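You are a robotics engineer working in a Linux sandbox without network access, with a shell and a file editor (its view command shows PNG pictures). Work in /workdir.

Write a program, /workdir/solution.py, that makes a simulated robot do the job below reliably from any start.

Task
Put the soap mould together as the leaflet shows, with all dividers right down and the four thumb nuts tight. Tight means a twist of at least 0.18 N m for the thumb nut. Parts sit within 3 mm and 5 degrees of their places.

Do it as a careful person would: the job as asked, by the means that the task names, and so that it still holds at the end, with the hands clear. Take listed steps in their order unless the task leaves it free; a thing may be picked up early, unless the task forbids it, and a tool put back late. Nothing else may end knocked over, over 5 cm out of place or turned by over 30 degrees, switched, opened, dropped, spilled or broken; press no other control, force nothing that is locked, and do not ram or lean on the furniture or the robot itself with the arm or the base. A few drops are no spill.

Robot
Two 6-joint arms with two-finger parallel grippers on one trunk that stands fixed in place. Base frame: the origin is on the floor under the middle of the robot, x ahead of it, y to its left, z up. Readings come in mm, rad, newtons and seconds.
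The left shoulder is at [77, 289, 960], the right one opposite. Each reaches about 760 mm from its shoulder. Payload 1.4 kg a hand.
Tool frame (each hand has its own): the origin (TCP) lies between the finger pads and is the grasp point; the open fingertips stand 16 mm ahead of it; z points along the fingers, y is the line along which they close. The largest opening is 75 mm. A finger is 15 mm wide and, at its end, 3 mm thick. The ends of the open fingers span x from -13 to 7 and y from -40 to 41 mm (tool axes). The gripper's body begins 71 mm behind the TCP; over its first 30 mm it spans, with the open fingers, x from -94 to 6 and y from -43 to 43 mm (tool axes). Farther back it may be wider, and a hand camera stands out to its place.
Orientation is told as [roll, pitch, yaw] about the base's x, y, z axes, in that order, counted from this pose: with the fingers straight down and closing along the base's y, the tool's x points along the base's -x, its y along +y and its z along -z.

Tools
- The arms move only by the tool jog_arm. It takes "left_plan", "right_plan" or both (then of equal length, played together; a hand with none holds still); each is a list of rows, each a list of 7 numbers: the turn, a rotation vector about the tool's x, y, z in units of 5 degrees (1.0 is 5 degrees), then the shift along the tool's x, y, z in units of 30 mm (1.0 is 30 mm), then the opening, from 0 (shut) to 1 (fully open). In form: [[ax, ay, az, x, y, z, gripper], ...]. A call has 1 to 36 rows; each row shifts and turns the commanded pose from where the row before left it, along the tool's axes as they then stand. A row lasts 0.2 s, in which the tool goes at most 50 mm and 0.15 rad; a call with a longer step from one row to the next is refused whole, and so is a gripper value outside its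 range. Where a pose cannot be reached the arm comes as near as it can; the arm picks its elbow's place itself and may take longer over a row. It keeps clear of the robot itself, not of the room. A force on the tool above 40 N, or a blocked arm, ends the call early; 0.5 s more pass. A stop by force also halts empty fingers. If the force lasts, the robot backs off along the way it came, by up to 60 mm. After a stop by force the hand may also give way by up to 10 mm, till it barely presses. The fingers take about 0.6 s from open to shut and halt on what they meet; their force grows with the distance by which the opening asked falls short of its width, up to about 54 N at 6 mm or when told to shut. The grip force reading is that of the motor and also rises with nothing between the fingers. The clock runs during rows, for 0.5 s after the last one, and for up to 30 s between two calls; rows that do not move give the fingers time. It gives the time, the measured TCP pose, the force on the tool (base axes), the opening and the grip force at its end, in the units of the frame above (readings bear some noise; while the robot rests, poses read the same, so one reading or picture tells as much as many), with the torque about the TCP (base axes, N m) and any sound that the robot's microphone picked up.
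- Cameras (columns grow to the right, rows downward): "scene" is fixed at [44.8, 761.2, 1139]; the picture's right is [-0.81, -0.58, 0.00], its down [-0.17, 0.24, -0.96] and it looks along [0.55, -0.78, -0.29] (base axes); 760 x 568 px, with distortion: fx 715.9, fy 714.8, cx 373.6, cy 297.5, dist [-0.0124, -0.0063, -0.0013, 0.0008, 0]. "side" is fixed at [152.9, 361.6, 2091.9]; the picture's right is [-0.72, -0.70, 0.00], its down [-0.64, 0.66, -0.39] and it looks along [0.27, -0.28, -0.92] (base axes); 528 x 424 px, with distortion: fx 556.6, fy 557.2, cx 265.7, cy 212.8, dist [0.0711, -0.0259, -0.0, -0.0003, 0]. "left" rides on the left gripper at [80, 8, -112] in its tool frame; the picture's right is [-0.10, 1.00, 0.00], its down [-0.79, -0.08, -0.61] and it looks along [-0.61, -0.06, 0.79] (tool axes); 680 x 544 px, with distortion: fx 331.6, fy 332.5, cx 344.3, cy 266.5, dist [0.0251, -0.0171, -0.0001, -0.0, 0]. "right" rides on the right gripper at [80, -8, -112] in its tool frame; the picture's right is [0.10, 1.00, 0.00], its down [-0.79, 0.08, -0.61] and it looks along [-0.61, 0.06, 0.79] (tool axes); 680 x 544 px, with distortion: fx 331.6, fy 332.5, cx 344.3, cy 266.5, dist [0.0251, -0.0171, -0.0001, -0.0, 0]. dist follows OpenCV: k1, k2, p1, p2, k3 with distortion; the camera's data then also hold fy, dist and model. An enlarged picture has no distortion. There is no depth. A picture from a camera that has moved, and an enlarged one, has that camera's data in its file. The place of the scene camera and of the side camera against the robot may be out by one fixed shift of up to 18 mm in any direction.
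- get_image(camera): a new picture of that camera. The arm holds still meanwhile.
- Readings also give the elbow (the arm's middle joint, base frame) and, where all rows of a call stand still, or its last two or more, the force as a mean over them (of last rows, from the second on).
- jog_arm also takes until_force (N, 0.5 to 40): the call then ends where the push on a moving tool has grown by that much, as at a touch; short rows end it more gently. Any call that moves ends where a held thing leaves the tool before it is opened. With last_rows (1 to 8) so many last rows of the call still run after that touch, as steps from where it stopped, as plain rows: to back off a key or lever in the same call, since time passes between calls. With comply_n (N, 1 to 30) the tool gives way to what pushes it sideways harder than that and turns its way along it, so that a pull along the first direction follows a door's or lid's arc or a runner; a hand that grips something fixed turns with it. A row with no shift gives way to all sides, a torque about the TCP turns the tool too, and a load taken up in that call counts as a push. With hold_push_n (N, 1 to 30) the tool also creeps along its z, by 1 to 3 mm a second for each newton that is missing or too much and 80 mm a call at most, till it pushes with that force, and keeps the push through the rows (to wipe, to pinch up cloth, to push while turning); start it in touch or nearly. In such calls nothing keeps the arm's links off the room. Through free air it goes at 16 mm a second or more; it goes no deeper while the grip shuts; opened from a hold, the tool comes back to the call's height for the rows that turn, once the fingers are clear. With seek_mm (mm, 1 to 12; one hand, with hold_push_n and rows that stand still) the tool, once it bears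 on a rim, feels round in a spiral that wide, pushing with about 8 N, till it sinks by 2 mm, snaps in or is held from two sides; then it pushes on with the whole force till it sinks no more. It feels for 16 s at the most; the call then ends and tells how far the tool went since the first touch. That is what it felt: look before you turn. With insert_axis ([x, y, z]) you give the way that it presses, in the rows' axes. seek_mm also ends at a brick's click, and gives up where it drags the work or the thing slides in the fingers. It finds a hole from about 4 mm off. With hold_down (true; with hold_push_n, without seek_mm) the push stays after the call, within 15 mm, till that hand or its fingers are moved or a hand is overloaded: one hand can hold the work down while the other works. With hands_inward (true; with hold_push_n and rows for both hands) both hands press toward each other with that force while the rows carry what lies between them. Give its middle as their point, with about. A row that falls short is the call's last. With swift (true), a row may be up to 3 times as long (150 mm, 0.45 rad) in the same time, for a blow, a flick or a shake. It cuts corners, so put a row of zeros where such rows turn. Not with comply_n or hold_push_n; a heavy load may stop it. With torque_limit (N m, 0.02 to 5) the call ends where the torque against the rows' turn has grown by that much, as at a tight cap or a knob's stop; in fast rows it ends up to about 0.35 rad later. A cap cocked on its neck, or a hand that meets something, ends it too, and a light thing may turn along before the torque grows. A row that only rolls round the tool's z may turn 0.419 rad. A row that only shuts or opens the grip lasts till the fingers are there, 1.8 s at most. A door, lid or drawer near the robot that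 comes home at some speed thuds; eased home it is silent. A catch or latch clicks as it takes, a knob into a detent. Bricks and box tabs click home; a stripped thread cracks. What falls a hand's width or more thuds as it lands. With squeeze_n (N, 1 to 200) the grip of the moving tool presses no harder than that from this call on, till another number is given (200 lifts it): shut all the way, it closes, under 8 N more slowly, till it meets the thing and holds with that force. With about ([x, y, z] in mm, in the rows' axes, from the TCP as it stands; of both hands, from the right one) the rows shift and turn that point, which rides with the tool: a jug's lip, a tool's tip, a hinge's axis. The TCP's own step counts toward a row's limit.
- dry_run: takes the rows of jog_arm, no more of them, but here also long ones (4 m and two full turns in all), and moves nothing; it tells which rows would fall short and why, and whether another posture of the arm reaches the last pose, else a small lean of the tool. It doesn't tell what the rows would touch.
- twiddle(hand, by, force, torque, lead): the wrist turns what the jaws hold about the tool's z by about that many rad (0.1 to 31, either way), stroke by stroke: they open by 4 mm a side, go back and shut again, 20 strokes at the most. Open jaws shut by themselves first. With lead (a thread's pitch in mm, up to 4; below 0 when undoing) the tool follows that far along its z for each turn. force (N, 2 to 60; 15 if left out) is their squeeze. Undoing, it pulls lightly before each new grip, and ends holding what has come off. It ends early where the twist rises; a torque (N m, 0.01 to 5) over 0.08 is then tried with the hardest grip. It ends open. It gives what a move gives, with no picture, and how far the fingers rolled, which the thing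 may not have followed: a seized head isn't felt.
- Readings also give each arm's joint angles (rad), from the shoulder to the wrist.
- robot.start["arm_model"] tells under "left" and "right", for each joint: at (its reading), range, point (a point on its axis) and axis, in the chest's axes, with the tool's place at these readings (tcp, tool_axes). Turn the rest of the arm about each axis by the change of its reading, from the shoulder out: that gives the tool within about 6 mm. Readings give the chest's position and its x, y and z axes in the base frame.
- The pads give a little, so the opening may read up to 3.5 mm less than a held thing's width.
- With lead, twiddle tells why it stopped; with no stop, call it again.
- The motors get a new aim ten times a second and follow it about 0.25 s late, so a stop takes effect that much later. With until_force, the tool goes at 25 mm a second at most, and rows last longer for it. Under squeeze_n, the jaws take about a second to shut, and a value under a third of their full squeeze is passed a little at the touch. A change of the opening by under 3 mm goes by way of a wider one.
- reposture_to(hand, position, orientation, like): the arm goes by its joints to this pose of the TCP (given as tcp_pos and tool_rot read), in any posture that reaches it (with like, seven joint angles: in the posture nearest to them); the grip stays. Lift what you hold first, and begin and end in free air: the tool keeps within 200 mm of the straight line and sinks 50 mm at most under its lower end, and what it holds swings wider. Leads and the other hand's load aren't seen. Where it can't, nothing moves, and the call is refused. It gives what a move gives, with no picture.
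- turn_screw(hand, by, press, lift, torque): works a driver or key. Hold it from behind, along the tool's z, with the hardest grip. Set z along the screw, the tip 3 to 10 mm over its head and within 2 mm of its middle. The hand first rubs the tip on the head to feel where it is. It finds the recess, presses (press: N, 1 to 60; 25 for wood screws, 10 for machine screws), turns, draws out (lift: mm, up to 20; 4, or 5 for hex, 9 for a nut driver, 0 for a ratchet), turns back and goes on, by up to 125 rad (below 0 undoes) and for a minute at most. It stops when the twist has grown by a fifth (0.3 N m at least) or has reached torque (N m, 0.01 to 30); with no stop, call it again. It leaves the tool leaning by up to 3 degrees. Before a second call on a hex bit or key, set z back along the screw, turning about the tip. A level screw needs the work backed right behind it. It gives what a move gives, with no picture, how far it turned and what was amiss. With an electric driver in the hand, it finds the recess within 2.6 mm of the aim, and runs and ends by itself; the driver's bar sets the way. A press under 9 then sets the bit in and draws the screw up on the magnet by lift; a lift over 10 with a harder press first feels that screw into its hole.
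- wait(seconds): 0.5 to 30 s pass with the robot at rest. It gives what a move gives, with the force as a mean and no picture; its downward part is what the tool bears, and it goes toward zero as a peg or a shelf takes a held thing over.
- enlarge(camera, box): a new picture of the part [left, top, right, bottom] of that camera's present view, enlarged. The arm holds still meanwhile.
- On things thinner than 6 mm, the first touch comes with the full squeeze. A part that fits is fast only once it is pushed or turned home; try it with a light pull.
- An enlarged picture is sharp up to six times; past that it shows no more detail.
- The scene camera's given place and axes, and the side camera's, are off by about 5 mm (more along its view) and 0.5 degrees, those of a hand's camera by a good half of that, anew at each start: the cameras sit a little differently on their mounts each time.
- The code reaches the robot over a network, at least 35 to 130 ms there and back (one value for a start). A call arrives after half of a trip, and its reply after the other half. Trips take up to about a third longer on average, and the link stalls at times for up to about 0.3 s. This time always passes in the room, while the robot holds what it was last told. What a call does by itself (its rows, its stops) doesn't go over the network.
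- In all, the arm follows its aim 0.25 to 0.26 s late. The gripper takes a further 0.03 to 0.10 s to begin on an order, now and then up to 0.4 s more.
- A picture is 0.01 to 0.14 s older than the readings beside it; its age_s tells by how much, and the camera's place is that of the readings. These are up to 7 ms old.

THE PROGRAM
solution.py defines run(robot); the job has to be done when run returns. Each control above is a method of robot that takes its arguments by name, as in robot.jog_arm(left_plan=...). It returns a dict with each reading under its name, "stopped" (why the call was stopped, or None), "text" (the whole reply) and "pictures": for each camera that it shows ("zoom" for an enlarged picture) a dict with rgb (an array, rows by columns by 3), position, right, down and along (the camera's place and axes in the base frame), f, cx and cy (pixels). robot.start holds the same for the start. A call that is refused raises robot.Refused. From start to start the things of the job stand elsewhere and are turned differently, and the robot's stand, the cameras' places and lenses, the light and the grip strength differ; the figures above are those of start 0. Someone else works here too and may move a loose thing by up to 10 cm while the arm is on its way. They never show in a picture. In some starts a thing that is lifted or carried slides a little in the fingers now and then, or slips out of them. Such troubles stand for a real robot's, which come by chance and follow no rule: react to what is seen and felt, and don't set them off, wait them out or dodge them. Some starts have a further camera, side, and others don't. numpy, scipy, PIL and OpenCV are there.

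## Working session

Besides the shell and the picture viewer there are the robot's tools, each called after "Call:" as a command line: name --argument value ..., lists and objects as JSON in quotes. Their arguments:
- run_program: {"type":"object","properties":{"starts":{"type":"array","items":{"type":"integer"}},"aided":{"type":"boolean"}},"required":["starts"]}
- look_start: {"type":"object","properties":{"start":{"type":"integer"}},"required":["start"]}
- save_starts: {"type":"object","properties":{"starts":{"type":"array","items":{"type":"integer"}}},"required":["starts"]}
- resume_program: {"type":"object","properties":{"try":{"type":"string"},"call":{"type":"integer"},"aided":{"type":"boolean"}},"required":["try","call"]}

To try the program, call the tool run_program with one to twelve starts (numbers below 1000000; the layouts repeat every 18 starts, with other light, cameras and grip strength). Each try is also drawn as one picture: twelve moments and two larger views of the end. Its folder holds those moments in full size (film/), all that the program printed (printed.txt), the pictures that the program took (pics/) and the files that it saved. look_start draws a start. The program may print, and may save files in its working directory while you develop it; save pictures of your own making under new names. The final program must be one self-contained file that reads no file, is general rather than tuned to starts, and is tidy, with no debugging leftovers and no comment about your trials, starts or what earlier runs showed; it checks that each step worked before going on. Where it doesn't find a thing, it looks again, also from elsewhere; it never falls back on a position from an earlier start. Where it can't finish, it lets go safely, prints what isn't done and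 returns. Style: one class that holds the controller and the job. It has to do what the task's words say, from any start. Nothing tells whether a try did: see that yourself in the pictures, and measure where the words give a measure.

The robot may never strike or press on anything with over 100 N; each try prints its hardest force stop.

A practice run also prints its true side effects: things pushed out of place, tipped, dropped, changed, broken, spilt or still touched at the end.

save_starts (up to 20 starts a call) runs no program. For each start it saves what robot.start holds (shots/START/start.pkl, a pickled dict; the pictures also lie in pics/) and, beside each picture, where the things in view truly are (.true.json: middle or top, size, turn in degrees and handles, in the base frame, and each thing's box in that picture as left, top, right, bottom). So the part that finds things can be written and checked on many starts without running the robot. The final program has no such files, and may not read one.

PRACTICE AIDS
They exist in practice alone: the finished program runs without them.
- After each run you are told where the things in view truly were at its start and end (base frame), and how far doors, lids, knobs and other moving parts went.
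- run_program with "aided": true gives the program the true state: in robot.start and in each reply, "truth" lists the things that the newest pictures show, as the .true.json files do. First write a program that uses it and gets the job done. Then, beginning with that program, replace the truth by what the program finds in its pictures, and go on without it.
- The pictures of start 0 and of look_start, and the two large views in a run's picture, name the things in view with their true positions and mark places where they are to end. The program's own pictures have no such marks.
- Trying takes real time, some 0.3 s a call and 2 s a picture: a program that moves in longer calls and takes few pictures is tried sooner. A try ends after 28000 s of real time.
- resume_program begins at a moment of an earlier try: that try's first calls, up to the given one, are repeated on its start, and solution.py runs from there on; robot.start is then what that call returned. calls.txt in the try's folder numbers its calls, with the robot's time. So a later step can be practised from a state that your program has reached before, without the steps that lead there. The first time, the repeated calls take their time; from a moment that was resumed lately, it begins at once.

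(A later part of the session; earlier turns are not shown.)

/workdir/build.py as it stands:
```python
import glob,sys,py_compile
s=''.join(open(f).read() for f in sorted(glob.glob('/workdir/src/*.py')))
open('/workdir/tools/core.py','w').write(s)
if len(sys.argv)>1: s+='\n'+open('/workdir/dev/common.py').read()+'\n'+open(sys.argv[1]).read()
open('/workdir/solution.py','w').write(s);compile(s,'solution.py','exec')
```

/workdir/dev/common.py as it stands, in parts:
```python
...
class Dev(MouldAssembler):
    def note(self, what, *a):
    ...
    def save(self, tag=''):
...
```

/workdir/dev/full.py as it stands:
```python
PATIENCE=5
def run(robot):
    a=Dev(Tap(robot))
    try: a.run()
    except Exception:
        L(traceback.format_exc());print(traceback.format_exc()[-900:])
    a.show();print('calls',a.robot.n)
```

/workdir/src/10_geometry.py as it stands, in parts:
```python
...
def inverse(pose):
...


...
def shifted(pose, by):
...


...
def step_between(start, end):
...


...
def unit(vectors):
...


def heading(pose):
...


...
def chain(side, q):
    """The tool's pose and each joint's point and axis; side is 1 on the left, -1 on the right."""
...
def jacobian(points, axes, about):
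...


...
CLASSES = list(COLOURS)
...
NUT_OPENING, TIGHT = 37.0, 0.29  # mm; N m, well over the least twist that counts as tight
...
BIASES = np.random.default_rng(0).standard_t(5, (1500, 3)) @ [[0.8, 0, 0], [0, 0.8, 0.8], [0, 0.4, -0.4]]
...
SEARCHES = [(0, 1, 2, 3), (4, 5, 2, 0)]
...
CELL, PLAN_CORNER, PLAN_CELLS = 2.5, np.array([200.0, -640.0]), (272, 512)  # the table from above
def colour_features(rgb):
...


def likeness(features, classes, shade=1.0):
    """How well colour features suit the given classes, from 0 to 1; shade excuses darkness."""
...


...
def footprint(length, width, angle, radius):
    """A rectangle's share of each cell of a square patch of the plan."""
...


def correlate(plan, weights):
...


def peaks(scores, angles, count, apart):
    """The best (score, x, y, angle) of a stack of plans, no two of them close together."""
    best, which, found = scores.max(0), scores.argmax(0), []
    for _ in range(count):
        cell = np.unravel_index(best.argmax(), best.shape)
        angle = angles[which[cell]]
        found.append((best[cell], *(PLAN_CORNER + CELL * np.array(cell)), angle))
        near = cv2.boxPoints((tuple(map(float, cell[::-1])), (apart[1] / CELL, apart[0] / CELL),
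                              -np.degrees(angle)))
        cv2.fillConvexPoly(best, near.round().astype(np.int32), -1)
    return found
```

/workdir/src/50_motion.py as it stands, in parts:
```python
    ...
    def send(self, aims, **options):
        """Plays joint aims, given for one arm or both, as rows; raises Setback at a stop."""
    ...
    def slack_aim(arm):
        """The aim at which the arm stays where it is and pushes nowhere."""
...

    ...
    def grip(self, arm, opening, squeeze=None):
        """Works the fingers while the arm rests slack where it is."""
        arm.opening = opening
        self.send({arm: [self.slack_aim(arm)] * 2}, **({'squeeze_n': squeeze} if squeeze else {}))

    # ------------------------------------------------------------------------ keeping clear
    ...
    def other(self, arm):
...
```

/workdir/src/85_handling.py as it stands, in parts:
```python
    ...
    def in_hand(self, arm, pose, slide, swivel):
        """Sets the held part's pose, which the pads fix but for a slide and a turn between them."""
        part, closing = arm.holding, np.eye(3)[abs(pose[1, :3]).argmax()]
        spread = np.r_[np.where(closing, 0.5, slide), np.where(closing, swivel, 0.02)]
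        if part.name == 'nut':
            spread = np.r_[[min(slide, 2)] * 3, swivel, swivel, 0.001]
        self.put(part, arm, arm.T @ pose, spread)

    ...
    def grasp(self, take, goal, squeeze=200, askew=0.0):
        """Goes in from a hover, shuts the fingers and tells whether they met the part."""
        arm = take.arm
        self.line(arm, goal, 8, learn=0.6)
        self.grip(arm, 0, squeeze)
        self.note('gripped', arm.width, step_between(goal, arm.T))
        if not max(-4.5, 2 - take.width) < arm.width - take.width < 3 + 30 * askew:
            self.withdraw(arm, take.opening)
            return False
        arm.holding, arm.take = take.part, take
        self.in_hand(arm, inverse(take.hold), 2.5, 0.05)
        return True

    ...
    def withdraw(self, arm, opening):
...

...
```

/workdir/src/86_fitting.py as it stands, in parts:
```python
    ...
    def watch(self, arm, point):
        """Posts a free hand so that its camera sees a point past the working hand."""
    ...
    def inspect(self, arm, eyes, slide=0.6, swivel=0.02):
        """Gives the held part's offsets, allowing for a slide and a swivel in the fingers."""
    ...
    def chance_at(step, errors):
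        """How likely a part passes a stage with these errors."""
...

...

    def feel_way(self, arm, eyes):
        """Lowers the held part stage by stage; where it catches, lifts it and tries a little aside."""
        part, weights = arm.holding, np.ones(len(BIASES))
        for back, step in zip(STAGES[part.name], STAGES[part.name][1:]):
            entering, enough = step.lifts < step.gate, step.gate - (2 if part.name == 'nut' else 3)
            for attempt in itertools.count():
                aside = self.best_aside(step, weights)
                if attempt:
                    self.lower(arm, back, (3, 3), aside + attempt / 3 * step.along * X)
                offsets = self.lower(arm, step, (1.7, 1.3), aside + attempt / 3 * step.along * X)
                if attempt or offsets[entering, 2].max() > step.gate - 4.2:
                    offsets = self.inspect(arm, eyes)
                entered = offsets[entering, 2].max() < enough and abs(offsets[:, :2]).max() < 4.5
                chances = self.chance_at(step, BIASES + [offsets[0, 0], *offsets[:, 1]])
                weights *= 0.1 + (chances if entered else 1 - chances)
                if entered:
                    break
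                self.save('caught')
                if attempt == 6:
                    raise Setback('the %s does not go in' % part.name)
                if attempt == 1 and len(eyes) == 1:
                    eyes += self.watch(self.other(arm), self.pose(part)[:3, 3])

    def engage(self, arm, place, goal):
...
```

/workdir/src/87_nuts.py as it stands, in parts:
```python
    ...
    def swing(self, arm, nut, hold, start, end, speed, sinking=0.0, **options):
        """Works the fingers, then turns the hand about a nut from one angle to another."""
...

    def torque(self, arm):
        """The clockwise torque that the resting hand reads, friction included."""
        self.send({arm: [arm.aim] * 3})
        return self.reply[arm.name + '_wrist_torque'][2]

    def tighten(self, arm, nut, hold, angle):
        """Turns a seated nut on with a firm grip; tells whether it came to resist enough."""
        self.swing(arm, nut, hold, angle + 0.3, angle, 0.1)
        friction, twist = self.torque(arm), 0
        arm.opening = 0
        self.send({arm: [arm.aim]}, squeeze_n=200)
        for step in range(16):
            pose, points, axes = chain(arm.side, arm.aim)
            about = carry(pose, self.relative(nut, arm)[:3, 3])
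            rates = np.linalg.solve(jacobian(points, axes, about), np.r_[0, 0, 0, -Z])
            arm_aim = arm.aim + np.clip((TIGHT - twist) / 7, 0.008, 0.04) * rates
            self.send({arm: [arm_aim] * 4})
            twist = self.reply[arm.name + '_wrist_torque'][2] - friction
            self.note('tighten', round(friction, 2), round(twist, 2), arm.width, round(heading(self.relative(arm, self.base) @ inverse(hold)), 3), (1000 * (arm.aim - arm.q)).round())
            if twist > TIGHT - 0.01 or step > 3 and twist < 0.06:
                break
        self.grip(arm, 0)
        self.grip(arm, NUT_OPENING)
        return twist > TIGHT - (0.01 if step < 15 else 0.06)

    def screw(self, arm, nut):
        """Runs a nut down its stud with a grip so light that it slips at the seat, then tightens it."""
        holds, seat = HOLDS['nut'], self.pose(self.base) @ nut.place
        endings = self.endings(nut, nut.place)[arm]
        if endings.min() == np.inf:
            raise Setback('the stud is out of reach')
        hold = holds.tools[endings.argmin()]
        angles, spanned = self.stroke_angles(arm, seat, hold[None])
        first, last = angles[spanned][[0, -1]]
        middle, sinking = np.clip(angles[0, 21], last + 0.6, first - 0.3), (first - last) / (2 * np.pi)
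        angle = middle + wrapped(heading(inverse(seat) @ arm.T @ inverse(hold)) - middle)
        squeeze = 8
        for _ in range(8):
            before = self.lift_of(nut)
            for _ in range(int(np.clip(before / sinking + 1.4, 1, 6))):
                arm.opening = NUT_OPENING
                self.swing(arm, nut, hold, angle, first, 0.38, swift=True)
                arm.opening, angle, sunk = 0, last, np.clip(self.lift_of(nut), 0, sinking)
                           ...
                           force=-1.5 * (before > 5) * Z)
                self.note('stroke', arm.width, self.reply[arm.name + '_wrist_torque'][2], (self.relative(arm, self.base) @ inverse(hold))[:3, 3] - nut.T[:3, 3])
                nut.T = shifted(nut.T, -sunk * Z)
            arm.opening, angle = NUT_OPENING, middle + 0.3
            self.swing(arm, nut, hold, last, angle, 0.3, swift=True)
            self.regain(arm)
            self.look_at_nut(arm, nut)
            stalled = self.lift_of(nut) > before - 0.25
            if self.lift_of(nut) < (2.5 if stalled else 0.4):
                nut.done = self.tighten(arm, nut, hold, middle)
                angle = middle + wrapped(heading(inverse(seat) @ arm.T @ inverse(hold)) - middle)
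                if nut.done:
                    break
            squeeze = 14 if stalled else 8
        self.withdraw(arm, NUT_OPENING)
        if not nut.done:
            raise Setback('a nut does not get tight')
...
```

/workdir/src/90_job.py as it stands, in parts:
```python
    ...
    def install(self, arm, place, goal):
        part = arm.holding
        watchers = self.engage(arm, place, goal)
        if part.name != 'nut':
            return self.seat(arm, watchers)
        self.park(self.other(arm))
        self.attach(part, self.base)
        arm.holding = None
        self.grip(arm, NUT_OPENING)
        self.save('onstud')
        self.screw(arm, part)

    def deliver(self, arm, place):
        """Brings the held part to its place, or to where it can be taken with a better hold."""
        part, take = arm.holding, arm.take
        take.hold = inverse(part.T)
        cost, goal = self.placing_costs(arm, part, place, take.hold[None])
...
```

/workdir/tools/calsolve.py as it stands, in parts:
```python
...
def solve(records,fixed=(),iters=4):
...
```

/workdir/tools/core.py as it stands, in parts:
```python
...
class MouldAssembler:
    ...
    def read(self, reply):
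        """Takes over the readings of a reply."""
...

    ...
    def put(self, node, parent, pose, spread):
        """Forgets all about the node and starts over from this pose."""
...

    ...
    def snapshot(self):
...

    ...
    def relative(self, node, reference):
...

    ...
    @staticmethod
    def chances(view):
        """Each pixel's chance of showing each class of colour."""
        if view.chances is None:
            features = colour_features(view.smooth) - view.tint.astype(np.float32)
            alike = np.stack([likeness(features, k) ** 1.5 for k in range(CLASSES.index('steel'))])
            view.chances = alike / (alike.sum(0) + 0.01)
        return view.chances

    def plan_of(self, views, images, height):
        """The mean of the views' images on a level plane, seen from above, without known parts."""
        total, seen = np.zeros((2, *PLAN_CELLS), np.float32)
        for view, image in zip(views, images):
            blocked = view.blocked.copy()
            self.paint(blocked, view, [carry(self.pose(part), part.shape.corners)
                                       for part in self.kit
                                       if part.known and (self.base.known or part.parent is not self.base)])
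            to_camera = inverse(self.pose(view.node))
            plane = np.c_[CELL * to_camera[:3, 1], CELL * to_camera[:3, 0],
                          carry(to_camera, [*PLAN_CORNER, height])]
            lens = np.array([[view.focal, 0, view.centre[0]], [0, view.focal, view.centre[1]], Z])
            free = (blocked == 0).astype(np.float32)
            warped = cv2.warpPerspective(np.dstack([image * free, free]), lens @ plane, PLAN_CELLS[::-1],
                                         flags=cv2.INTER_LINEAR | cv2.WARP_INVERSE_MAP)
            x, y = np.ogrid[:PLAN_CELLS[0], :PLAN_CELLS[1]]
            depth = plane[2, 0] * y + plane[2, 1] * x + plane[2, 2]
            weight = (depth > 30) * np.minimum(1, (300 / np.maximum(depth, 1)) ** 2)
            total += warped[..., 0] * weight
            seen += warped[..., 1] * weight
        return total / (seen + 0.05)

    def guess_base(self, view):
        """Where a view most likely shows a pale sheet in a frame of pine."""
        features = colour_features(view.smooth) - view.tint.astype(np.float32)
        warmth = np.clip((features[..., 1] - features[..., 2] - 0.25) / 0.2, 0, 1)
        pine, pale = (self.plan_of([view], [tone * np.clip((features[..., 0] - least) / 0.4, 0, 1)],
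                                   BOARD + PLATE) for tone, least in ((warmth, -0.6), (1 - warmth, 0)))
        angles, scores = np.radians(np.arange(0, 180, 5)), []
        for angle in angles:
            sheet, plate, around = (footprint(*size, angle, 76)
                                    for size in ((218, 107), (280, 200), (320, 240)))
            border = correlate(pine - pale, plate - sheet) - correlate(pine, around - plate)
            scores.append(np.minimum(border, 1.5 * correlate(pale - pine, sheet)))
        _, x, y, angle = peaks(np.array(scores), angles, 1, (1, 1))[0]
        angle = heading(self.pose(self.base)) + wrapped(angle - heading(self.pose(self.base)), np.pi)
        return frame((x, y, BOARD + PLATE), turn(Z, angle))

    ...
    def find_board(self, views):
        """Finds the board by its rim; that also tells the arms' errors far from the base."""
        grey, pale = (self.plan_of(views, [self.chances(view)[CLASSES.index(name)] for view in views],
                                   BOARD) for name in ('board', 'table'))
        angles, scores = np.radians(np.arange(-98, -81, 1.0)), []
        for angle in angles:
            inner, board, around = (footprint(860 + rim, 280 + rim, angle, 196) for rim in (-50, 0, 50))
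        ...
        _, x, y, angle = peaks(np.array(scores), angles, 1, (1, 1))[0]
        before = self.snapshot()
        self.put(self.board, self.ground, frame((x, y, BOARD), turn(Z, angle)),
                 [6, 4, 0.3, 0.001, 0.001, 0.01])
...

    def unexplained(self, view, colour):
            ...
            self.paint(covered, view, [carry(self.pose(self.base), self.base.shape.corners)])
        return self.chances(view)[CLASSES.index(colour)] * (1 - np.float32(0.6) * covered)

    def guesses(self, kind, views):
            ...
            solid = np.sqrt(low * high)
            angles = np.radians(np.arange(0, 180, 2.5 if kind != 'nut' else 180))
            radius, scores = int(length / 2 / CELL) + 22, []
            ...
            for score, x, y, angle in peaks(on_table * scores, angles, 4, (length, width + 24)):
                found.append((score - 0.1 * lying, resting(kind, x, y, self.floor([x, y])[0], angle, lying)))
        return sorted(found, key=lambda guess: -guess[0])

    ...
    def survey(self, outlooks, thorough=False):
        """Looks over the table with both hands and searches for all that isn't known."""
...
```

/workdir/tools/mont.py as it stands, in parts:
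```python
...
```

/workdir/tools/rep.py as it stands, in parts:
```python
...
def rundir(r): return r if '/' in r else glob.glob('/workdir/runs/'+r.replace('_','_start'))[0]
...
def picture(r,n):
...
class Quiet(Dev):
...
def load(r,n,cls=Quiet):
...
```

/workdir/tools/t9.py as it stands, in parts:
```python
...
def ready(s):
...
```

```bash
cd /workdir && python3 - <<'EOF'
import re
def sub(f,a,b,c=1):
    s=open('src/'+f).read();assert s.count(a)>=1,(f,a);open('src/'+f,'w').write(s.replace(a,b) if c==0 else s.replace(a,b,c))
sub('50_motion.py','''        arm.opening = opening
        self.send({arm: [self.slack_aim(arm)] * 2}, **({'squeeze_n': squeeze} if squeeze else {}))
''','''        arm.opening, aim = opening, self.slack_aim(arm)
        for _ in range(5 if squeeze and squeeze < 8 else 1):  # a light squeeze shuts slowly
            width = arm.width
            self.send({arm: [aim] * 2}, **({'squeeze_n': squeeze} if squeeze else {}))
            if abs(width - arm.width) < 0.5:
                break

    def press(self, arm, depth):
        """Aims this much lower than before, without any correction sideways."""
        pose, points, axes = chain(arm.side, arm.aim)
        change = np.linalg.solve(jacobian(points, axes, pose[:3, 3]), np.r_[-depth * Z, 0, 0, 0])
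        self.send({arm: arm.aim + np.outer([0.25, 0.5, 0.75, 1, 1], change)})
''')
sub('85_handling.py','''< 3 + 30 * askew:''','''< 3 + 20 * askew:''')
sub('85_handling.py','''        self.in_hand(arm, inverse(take.hold), 2.5, 0.05)
        return True''','''        self.in_hand(arm, shifted(inverse(take.hold), step_between(arm.T, goal)[:3] * [1, 0, 1]), 2.5, 0.05)
        return True''')
sub('85_handling.py','''[min(slide, 2)] * 3''','''[min(slide, 1.5)] * 3''')
sub('86_fitting.py','''            entering, enough = step.lifts < step.gate, step.gate - (2 if part.name == 'nut' else 3)
''','''            entering, enough = step.lifts < step.gate, step.gate - (1.7 if part.name == 'nut' else 3)
''')
sub('86_fitting.py','''                if attempt or offsets[entering, 2].max() > step.gate - 4.2:
                    offsets = self.inspect(arm, eyes)
                entered = offsets[entering, 2].max() < enough and abs(offsets[:, :2]).max() < 4.5
                chances = self.chance_at(step, BIASES + [offsets[0, 0], *offsets[:, 1]])
''','''                if offsets[entering, 2].max() > enough - 1.2:
                    self.press(arm, 3.5)
                    offsets = self.offsets(part)
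                    self.note('pressed', offsets.round(1).tolist())
                if attempt or offsets[entering, 2].max() > enough - 1.2:
                    offsets = self.inspect(arm, eyes)
                entered = offsets[entering, 2].max() < enough and abs(offsets[:, :2]).max() < 4.5
                if part.name == 'nut' and not entered:
                    offsets = self.sound(arm, step.gate)
                chances = self.chance_at(step, BIASES + [offsets[0, 0], *offsets[:, 1]])
''')
sub('86_fitting.py','''    def feel_way(self, arm, eyes):''','''    def sound(self, arm, gate):
        """Takes the distance of a nut that has caught, which its camera can't tell, from its height."""
        nut, pose = arm.holding, self.pose(arm.holding)
        sight = unit(pose[:3, 3] - self.pose(arm.camera)[:3, 3])
        excess = self.offsets(nut)[:, 2].mean() - gate
        excess -= np.clip(excess, -1.2, 0)
        nut.T = inverse(arm.T) @ shifted(pose, np.clip(excess / max(-sight[2], 0.3), -3, 4) * sight)
        return self.offsets(nut)

    def feel_way(self, arm, eyes):''')
sub('86_fitting.py','''                if attempt == 1 and len(eyes) == 1:
                    eyes += self.watch(self.other(arm), self.pose(part)[:3, 3])
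''','')
s=open('src/87_nuts.py').read()
a=s.index('    def torque(self, arm):');b=s.index('    def screw(self')
s=s[:a]+'''    def tighten(self, arm, nut, hold, angle):
        """Turns a seated nut on with a firm grip; tells whether it came to resist enough.

        The same turn with open fingers first tells how much of the torque read is friction.
        """
        readings = []
        for step in range(-3, 10):
            arm.opening = NUT_OPENING * (step < 0)
            self.swing(arm, nut, hold, angle - 0.06 * step, angle - 0.06 * (step + 1), 0.06, squeeze_n=200)
            readings.append(self.reply[arm.name + '_wrist_torque'][2])
            twist = np.mean(readings[-3:]) - np.clip(np.mean(readings[:3]), 0.08, 0.2)
            self.note('tighten', readings[-1], round(twist, 2), arm.width, round(heading(self.relative(arm, self.base) @ inverse(hold)), 3), (1000 * (arm.aim - arm.q)).round())
            if twist > TIGHT or step > 2 and twist < 0.08:
                break
        self.grip(arm, 0)
        self.grip(arm, NUT_OPENING)
        return twist > TIGHT - 0.03

'''+s[b:]
s=s.replace("last + 0.6, first - 0.3)","last + 0.65, first - 0.3)")
s=s.replace("(2.5 if stalled else 0.4)","(3.2 if stalled else 0.2)")
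open('src/87_nuts.py','w').write(s)
sub('90_job.py','''        self.save('onstud')
        self.screw(arm, part)
''','''        self.save('onstud')
        endings = self.endings(part, place)
        if endings[arm].min() < endings[self.other(arm)].min() + 0.8:
            self.screw(arm, part)
        else:
            self.withdraw(arm, NUT_OPENING)
''')
EOF
python3 build.py dev/full.py; cd tools; timeout 500 python3 t9.py 4 | cut -c1-200; python3 - <<'EOF'
from t9 import *
a=ready(4)
for p in a.parts: print(p.name,a.pose(p)[:3,3].round(),np.degrees(Rotation.from_matrix(a.pose(p)[:3,:3]).as_euler('xyz')).round(), a.relative(p,a.board)[:3,3].round())
EOF
ls ../shots/4/pics
```

```text
== layout 4 [419.66 -10.31]
   end [ 422. -131.] r x0 z7 lean24 roll0 op40 c0.6 0.3s
   end [418. 111.] r x-18 z7 lean-36 roll18 op44 c2.6 0.8s
   side [359. -11.] l x0 z7 lean0 roll0 op30 c0.0 0.7s
   side [480.  -9.] NONE 2.5s
   long divider [420. -10.] l x0 z15 lean-12 roll0 op23 c0.3 0.6s
   short divider [420. -48.] r x26 z15 lean12 roll0 op23 c0.8 0.5s
   short divider [419.  27.] l x26 z15 lean12 roll0 op23 c0.8 0.5s
   nut [ 504. -130.] r x-1 z5 lean14 roll0 op43 c0.8 0.2s
   nut [500. 112.] l x4 z6 lean-45 roll0 op43 c2.0 0.3s
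   nut [336. 109.] r x-0 z5 lean11 roll0 op43 c0.8 0.2s
   nut [ 340. -133.] r x-1 z5 lean14 roll0 op43 c0.8 0.2s
board [495. -29. 746.] [  0.   0. -89.] [0. 0. 0.]
base [420. -10. 762.] [  0.   0. -89.] [-20. -75.  16.]
end [ 616. -288.  766.] [0. 0. 0.] [261. 116.  20.]
end [ 630. -426.  766.] [   0.    0. -119.] [399. 128.  20.]
side [532. 266. 766.] [ 0.  0. 91.] [-294.   42.   20.]
side [672. 319. 750.] [93.  0. 72.] [-345.  183.    4.]
long divider [472. 266. 774.] [  0.   0. -89.] [-295.  -18.   28.]
short divider [393. 210. 774.] [  0.   0. -89.] [-241.  -98.   28.]
short divider [ 397. -270.  774.] [  0.   0. -89.] [ 239. -102.   28.]
nut [ 420. -390.  755.] [   0.    0. -120.] [360. -81.   9.]
nut [ 441. -203.  755.] [  0.   0. 165.] [173. -57.   9.]
nut [ 448. -278.  755.] [   0.    0. -127.] [248. -51.   9.]
nut [ 508. -405.  755.] [ 0.  0. 47.] [376.   6.   9.]
000_left.json
000_left.png
000_left.true.json
000_right.json
000_right.png
000_right.true.json
000_scene.json
000_scene.png
000_scene.true.json
000_side.json
000_side.png
000_side.true.json
```

```bash
cd /workdir && python3 tools/mont.py v/m.jpg 2 1.1 shots/4/pics/000_scene.png shots/4/pics/000_side.png
```

```text
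(no output)
```

View /workdir/v/m.jpg

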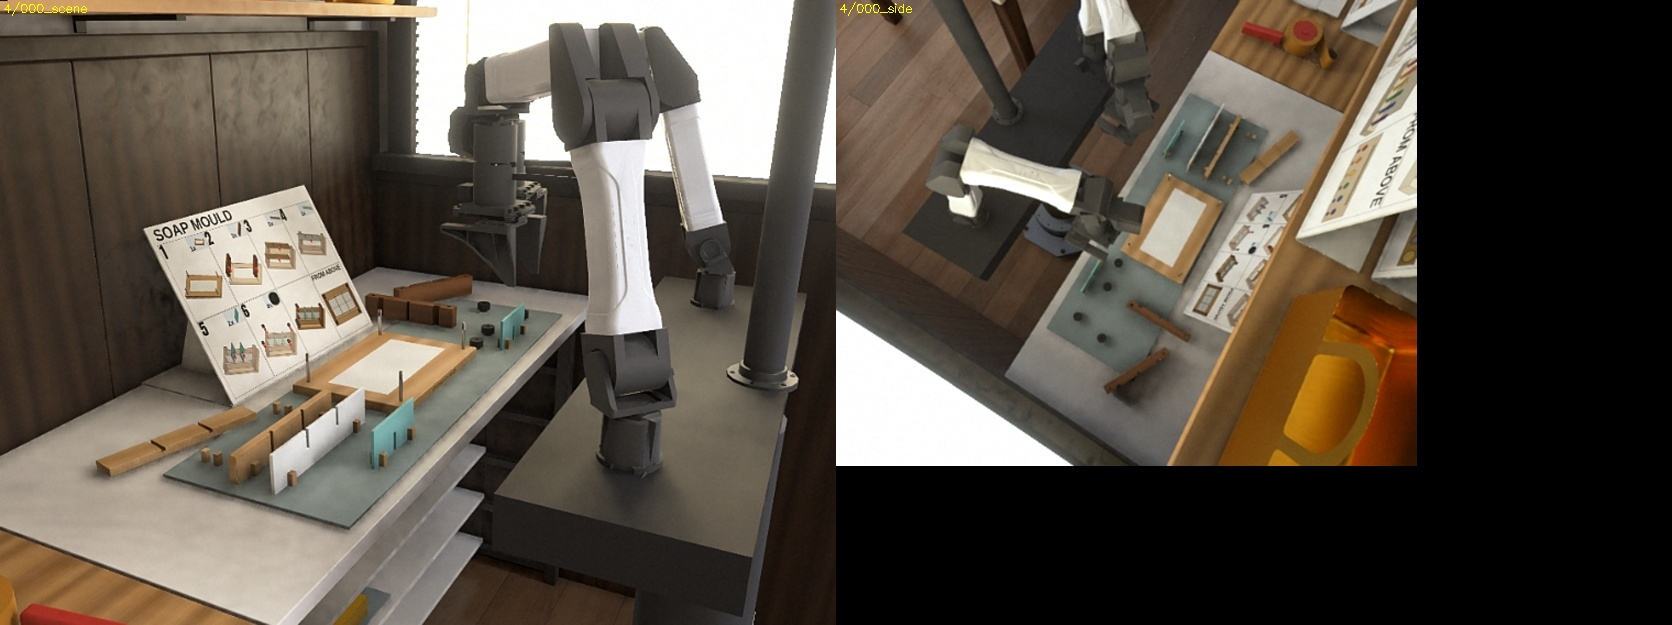

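```bash
cd /workdir/tools && free -m | head -2; cat /sys/fs/cgroup/memory.max 2>/dev/null; cat > t26.py <<'EOF'
from rep import *
import resource
rss=lambda:resource.getrusage(resource.RUSAGE_SELF).ru_maxrss//1024
print('import',rss())
class R:
    Refused=KeyError
    def __init__(s,r):
        s.r=r;s.n=0;s.R={};f=open(rundir(r)+'/replies.pkl','rb')
        while 1:
            try: n,k,a,rr=pickle.load(f);s.R[n]=rr
            except EOFError: break
        s.start=pickle.load(open('/workdir/shots/5/start.pkl','rb'))
    def jog_arm(s,**k): s.n+=1;return s.R[s.n]
    def enlarge(s,**k): s.n+=1;return dict(s.R[s.n],pictures={'zoom':picture(s.r,s.n)})
a=Quiet(R('020_5'));t=time.process_time();a.survey(SEARCHES[0]);print('survey',rss(),time.process_time()-t,[p.known for p in a.parts])
EOF
python3 t26.py; env | grep -i thread
```

```text
               total        used        free      shared  buff/cache   available
Mem:            3984         306        3611          13         291        3678
import 91
survey 392 28.121764720999998 [True, True, True, True, True, True, True, True, True, True, True, True, True]
```

```bash
cd /workdir && cat > tools/ed.py <<'EOF'
def sub(f,a,b,c=1):
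    import glob
    f=glob.glob('/workdir/src/'+f+'*')[0];s=open(f).read();assert s.count(a)>=1,(f,a[:60]);open(f,'w').write(s.replace(a,b) if c==0 else s.replace(a,b,c))
def between(f,a,b,new):
    import glob
    f=glob.glob('/workdir/src/'+f+'*')[0];s=open(f).read();i=s.index(a);j=s.index(b,i) if b else len(s);open(f,'w').write(s[:i]+new+s[j:])
EOF
cd tools && python3 - <<'EOF'
from ed import *
between('10','def peaks(scores','    for _ in range(count):','''def peaks(rate, angles, count, apart):
    """The best (score, x, y, angle), no two close together; rate gives an angle's plan of scores."""
    best, turned, found = np.full(PLAN_CELLS, -1, np.float32), np.zeros(PLAN_CELLS), []
    for angle in angles:
        scores = rate(angle)
        turned[scores > best] = angle
        best = np.maximum(best, scores)
''')
sub('10','angle = angles[which[cell]]','angle = turned[cell]')
between('40','''        angles, scores = np.radians(np.arange(0, 180, 5)), []''','''        angle = heading(self.pose(self.base)) +''','''
        def rate(angle):
            sheet, plate, around = (footprint(*size, angle, 76)
                                    for size in ((218, 107), (280, 200), (320, 240)))
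            border = correlate(pine - pale, plate - sheet) - correlate(pine, around - plate)
            return np.minimum(border, 1.5 * correlate(pale - pine, sheet))

        _, x, y, angle = peaks(rate, np.radians(np.arange(0, 180, 5)), 1, (1, 1))[0]
''')
between('40','''        angles, scores = np.radians(np.arange(-98, -81, 1.0)), []''','''        before = self.snapshot()
        self.put(self.board''','''
        def rate(angle):
            inner, board, around = (footprint(860 + rim, 280 + rim, angle, 196) for rim in (-50, 0, 50))
            return correlate(grey - pale, board - inner) + correlate(pale - grey, around - board)

        _, x, y, angle = peaks(rate, np.radians(np.arange(-98, -81, 1.0)), 1, (1, 1))[0]
''')
between('40','''            angles = np.radians(np.arange(0, 180, 2.5 if''','''                found.append((score - 0.1''','''
            def rate(angle):
                body, near, around = (footprint(length + rim, width + more * rim, angle, int(length / 2 / CELL) + 22)
                                      for rim, more in ((-2, 0.5), (6, 3), (24, 1.5)))
                return on_table * (correlate(solid, body) - correlate(solid, np.maximum(around - near, 0)))

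            angles = np.radians(np.arange(0, 180, 2.5 if kind != 'nut' else 180))
            for score, x, y, angle in peaks(rate, angles, 4, (length, width + 24)):
''')
between('40','''    def chances(view):''','''    def plan_of''','''    def chance(view, colour):
        """Each pixel's chance of showing a class of colour."""
        if view.chances is None:
            features = colour_features(view.smooth) - view.tint.astype(np.float32)
            alike = np.stack([likeness(features, k) ** 1.5 for k in range(CLASSES.index('steel'))])
            view.chances = (255 * alike / (alike.sum(0) + 0.01)).astype(np.uint8)
        return view.chances[CLASSES.index(colour)] / np.float32(255)

''')
sub('40','self.chances(view)[CLASSES.index(name)]','self.chance(view, name)')
sub('40','self.chances(view)[CLASSES.index(colour)] * (1','self.chance(view, colour) * (1')
EOF
cd .. && python3 build.py dev/full.py && cd tools && python3 t26.py
```

```text
import 91
survey 238 28.198808588000002 [True, True, True, True, True, True, True, True, True, True, True, True, True]
```

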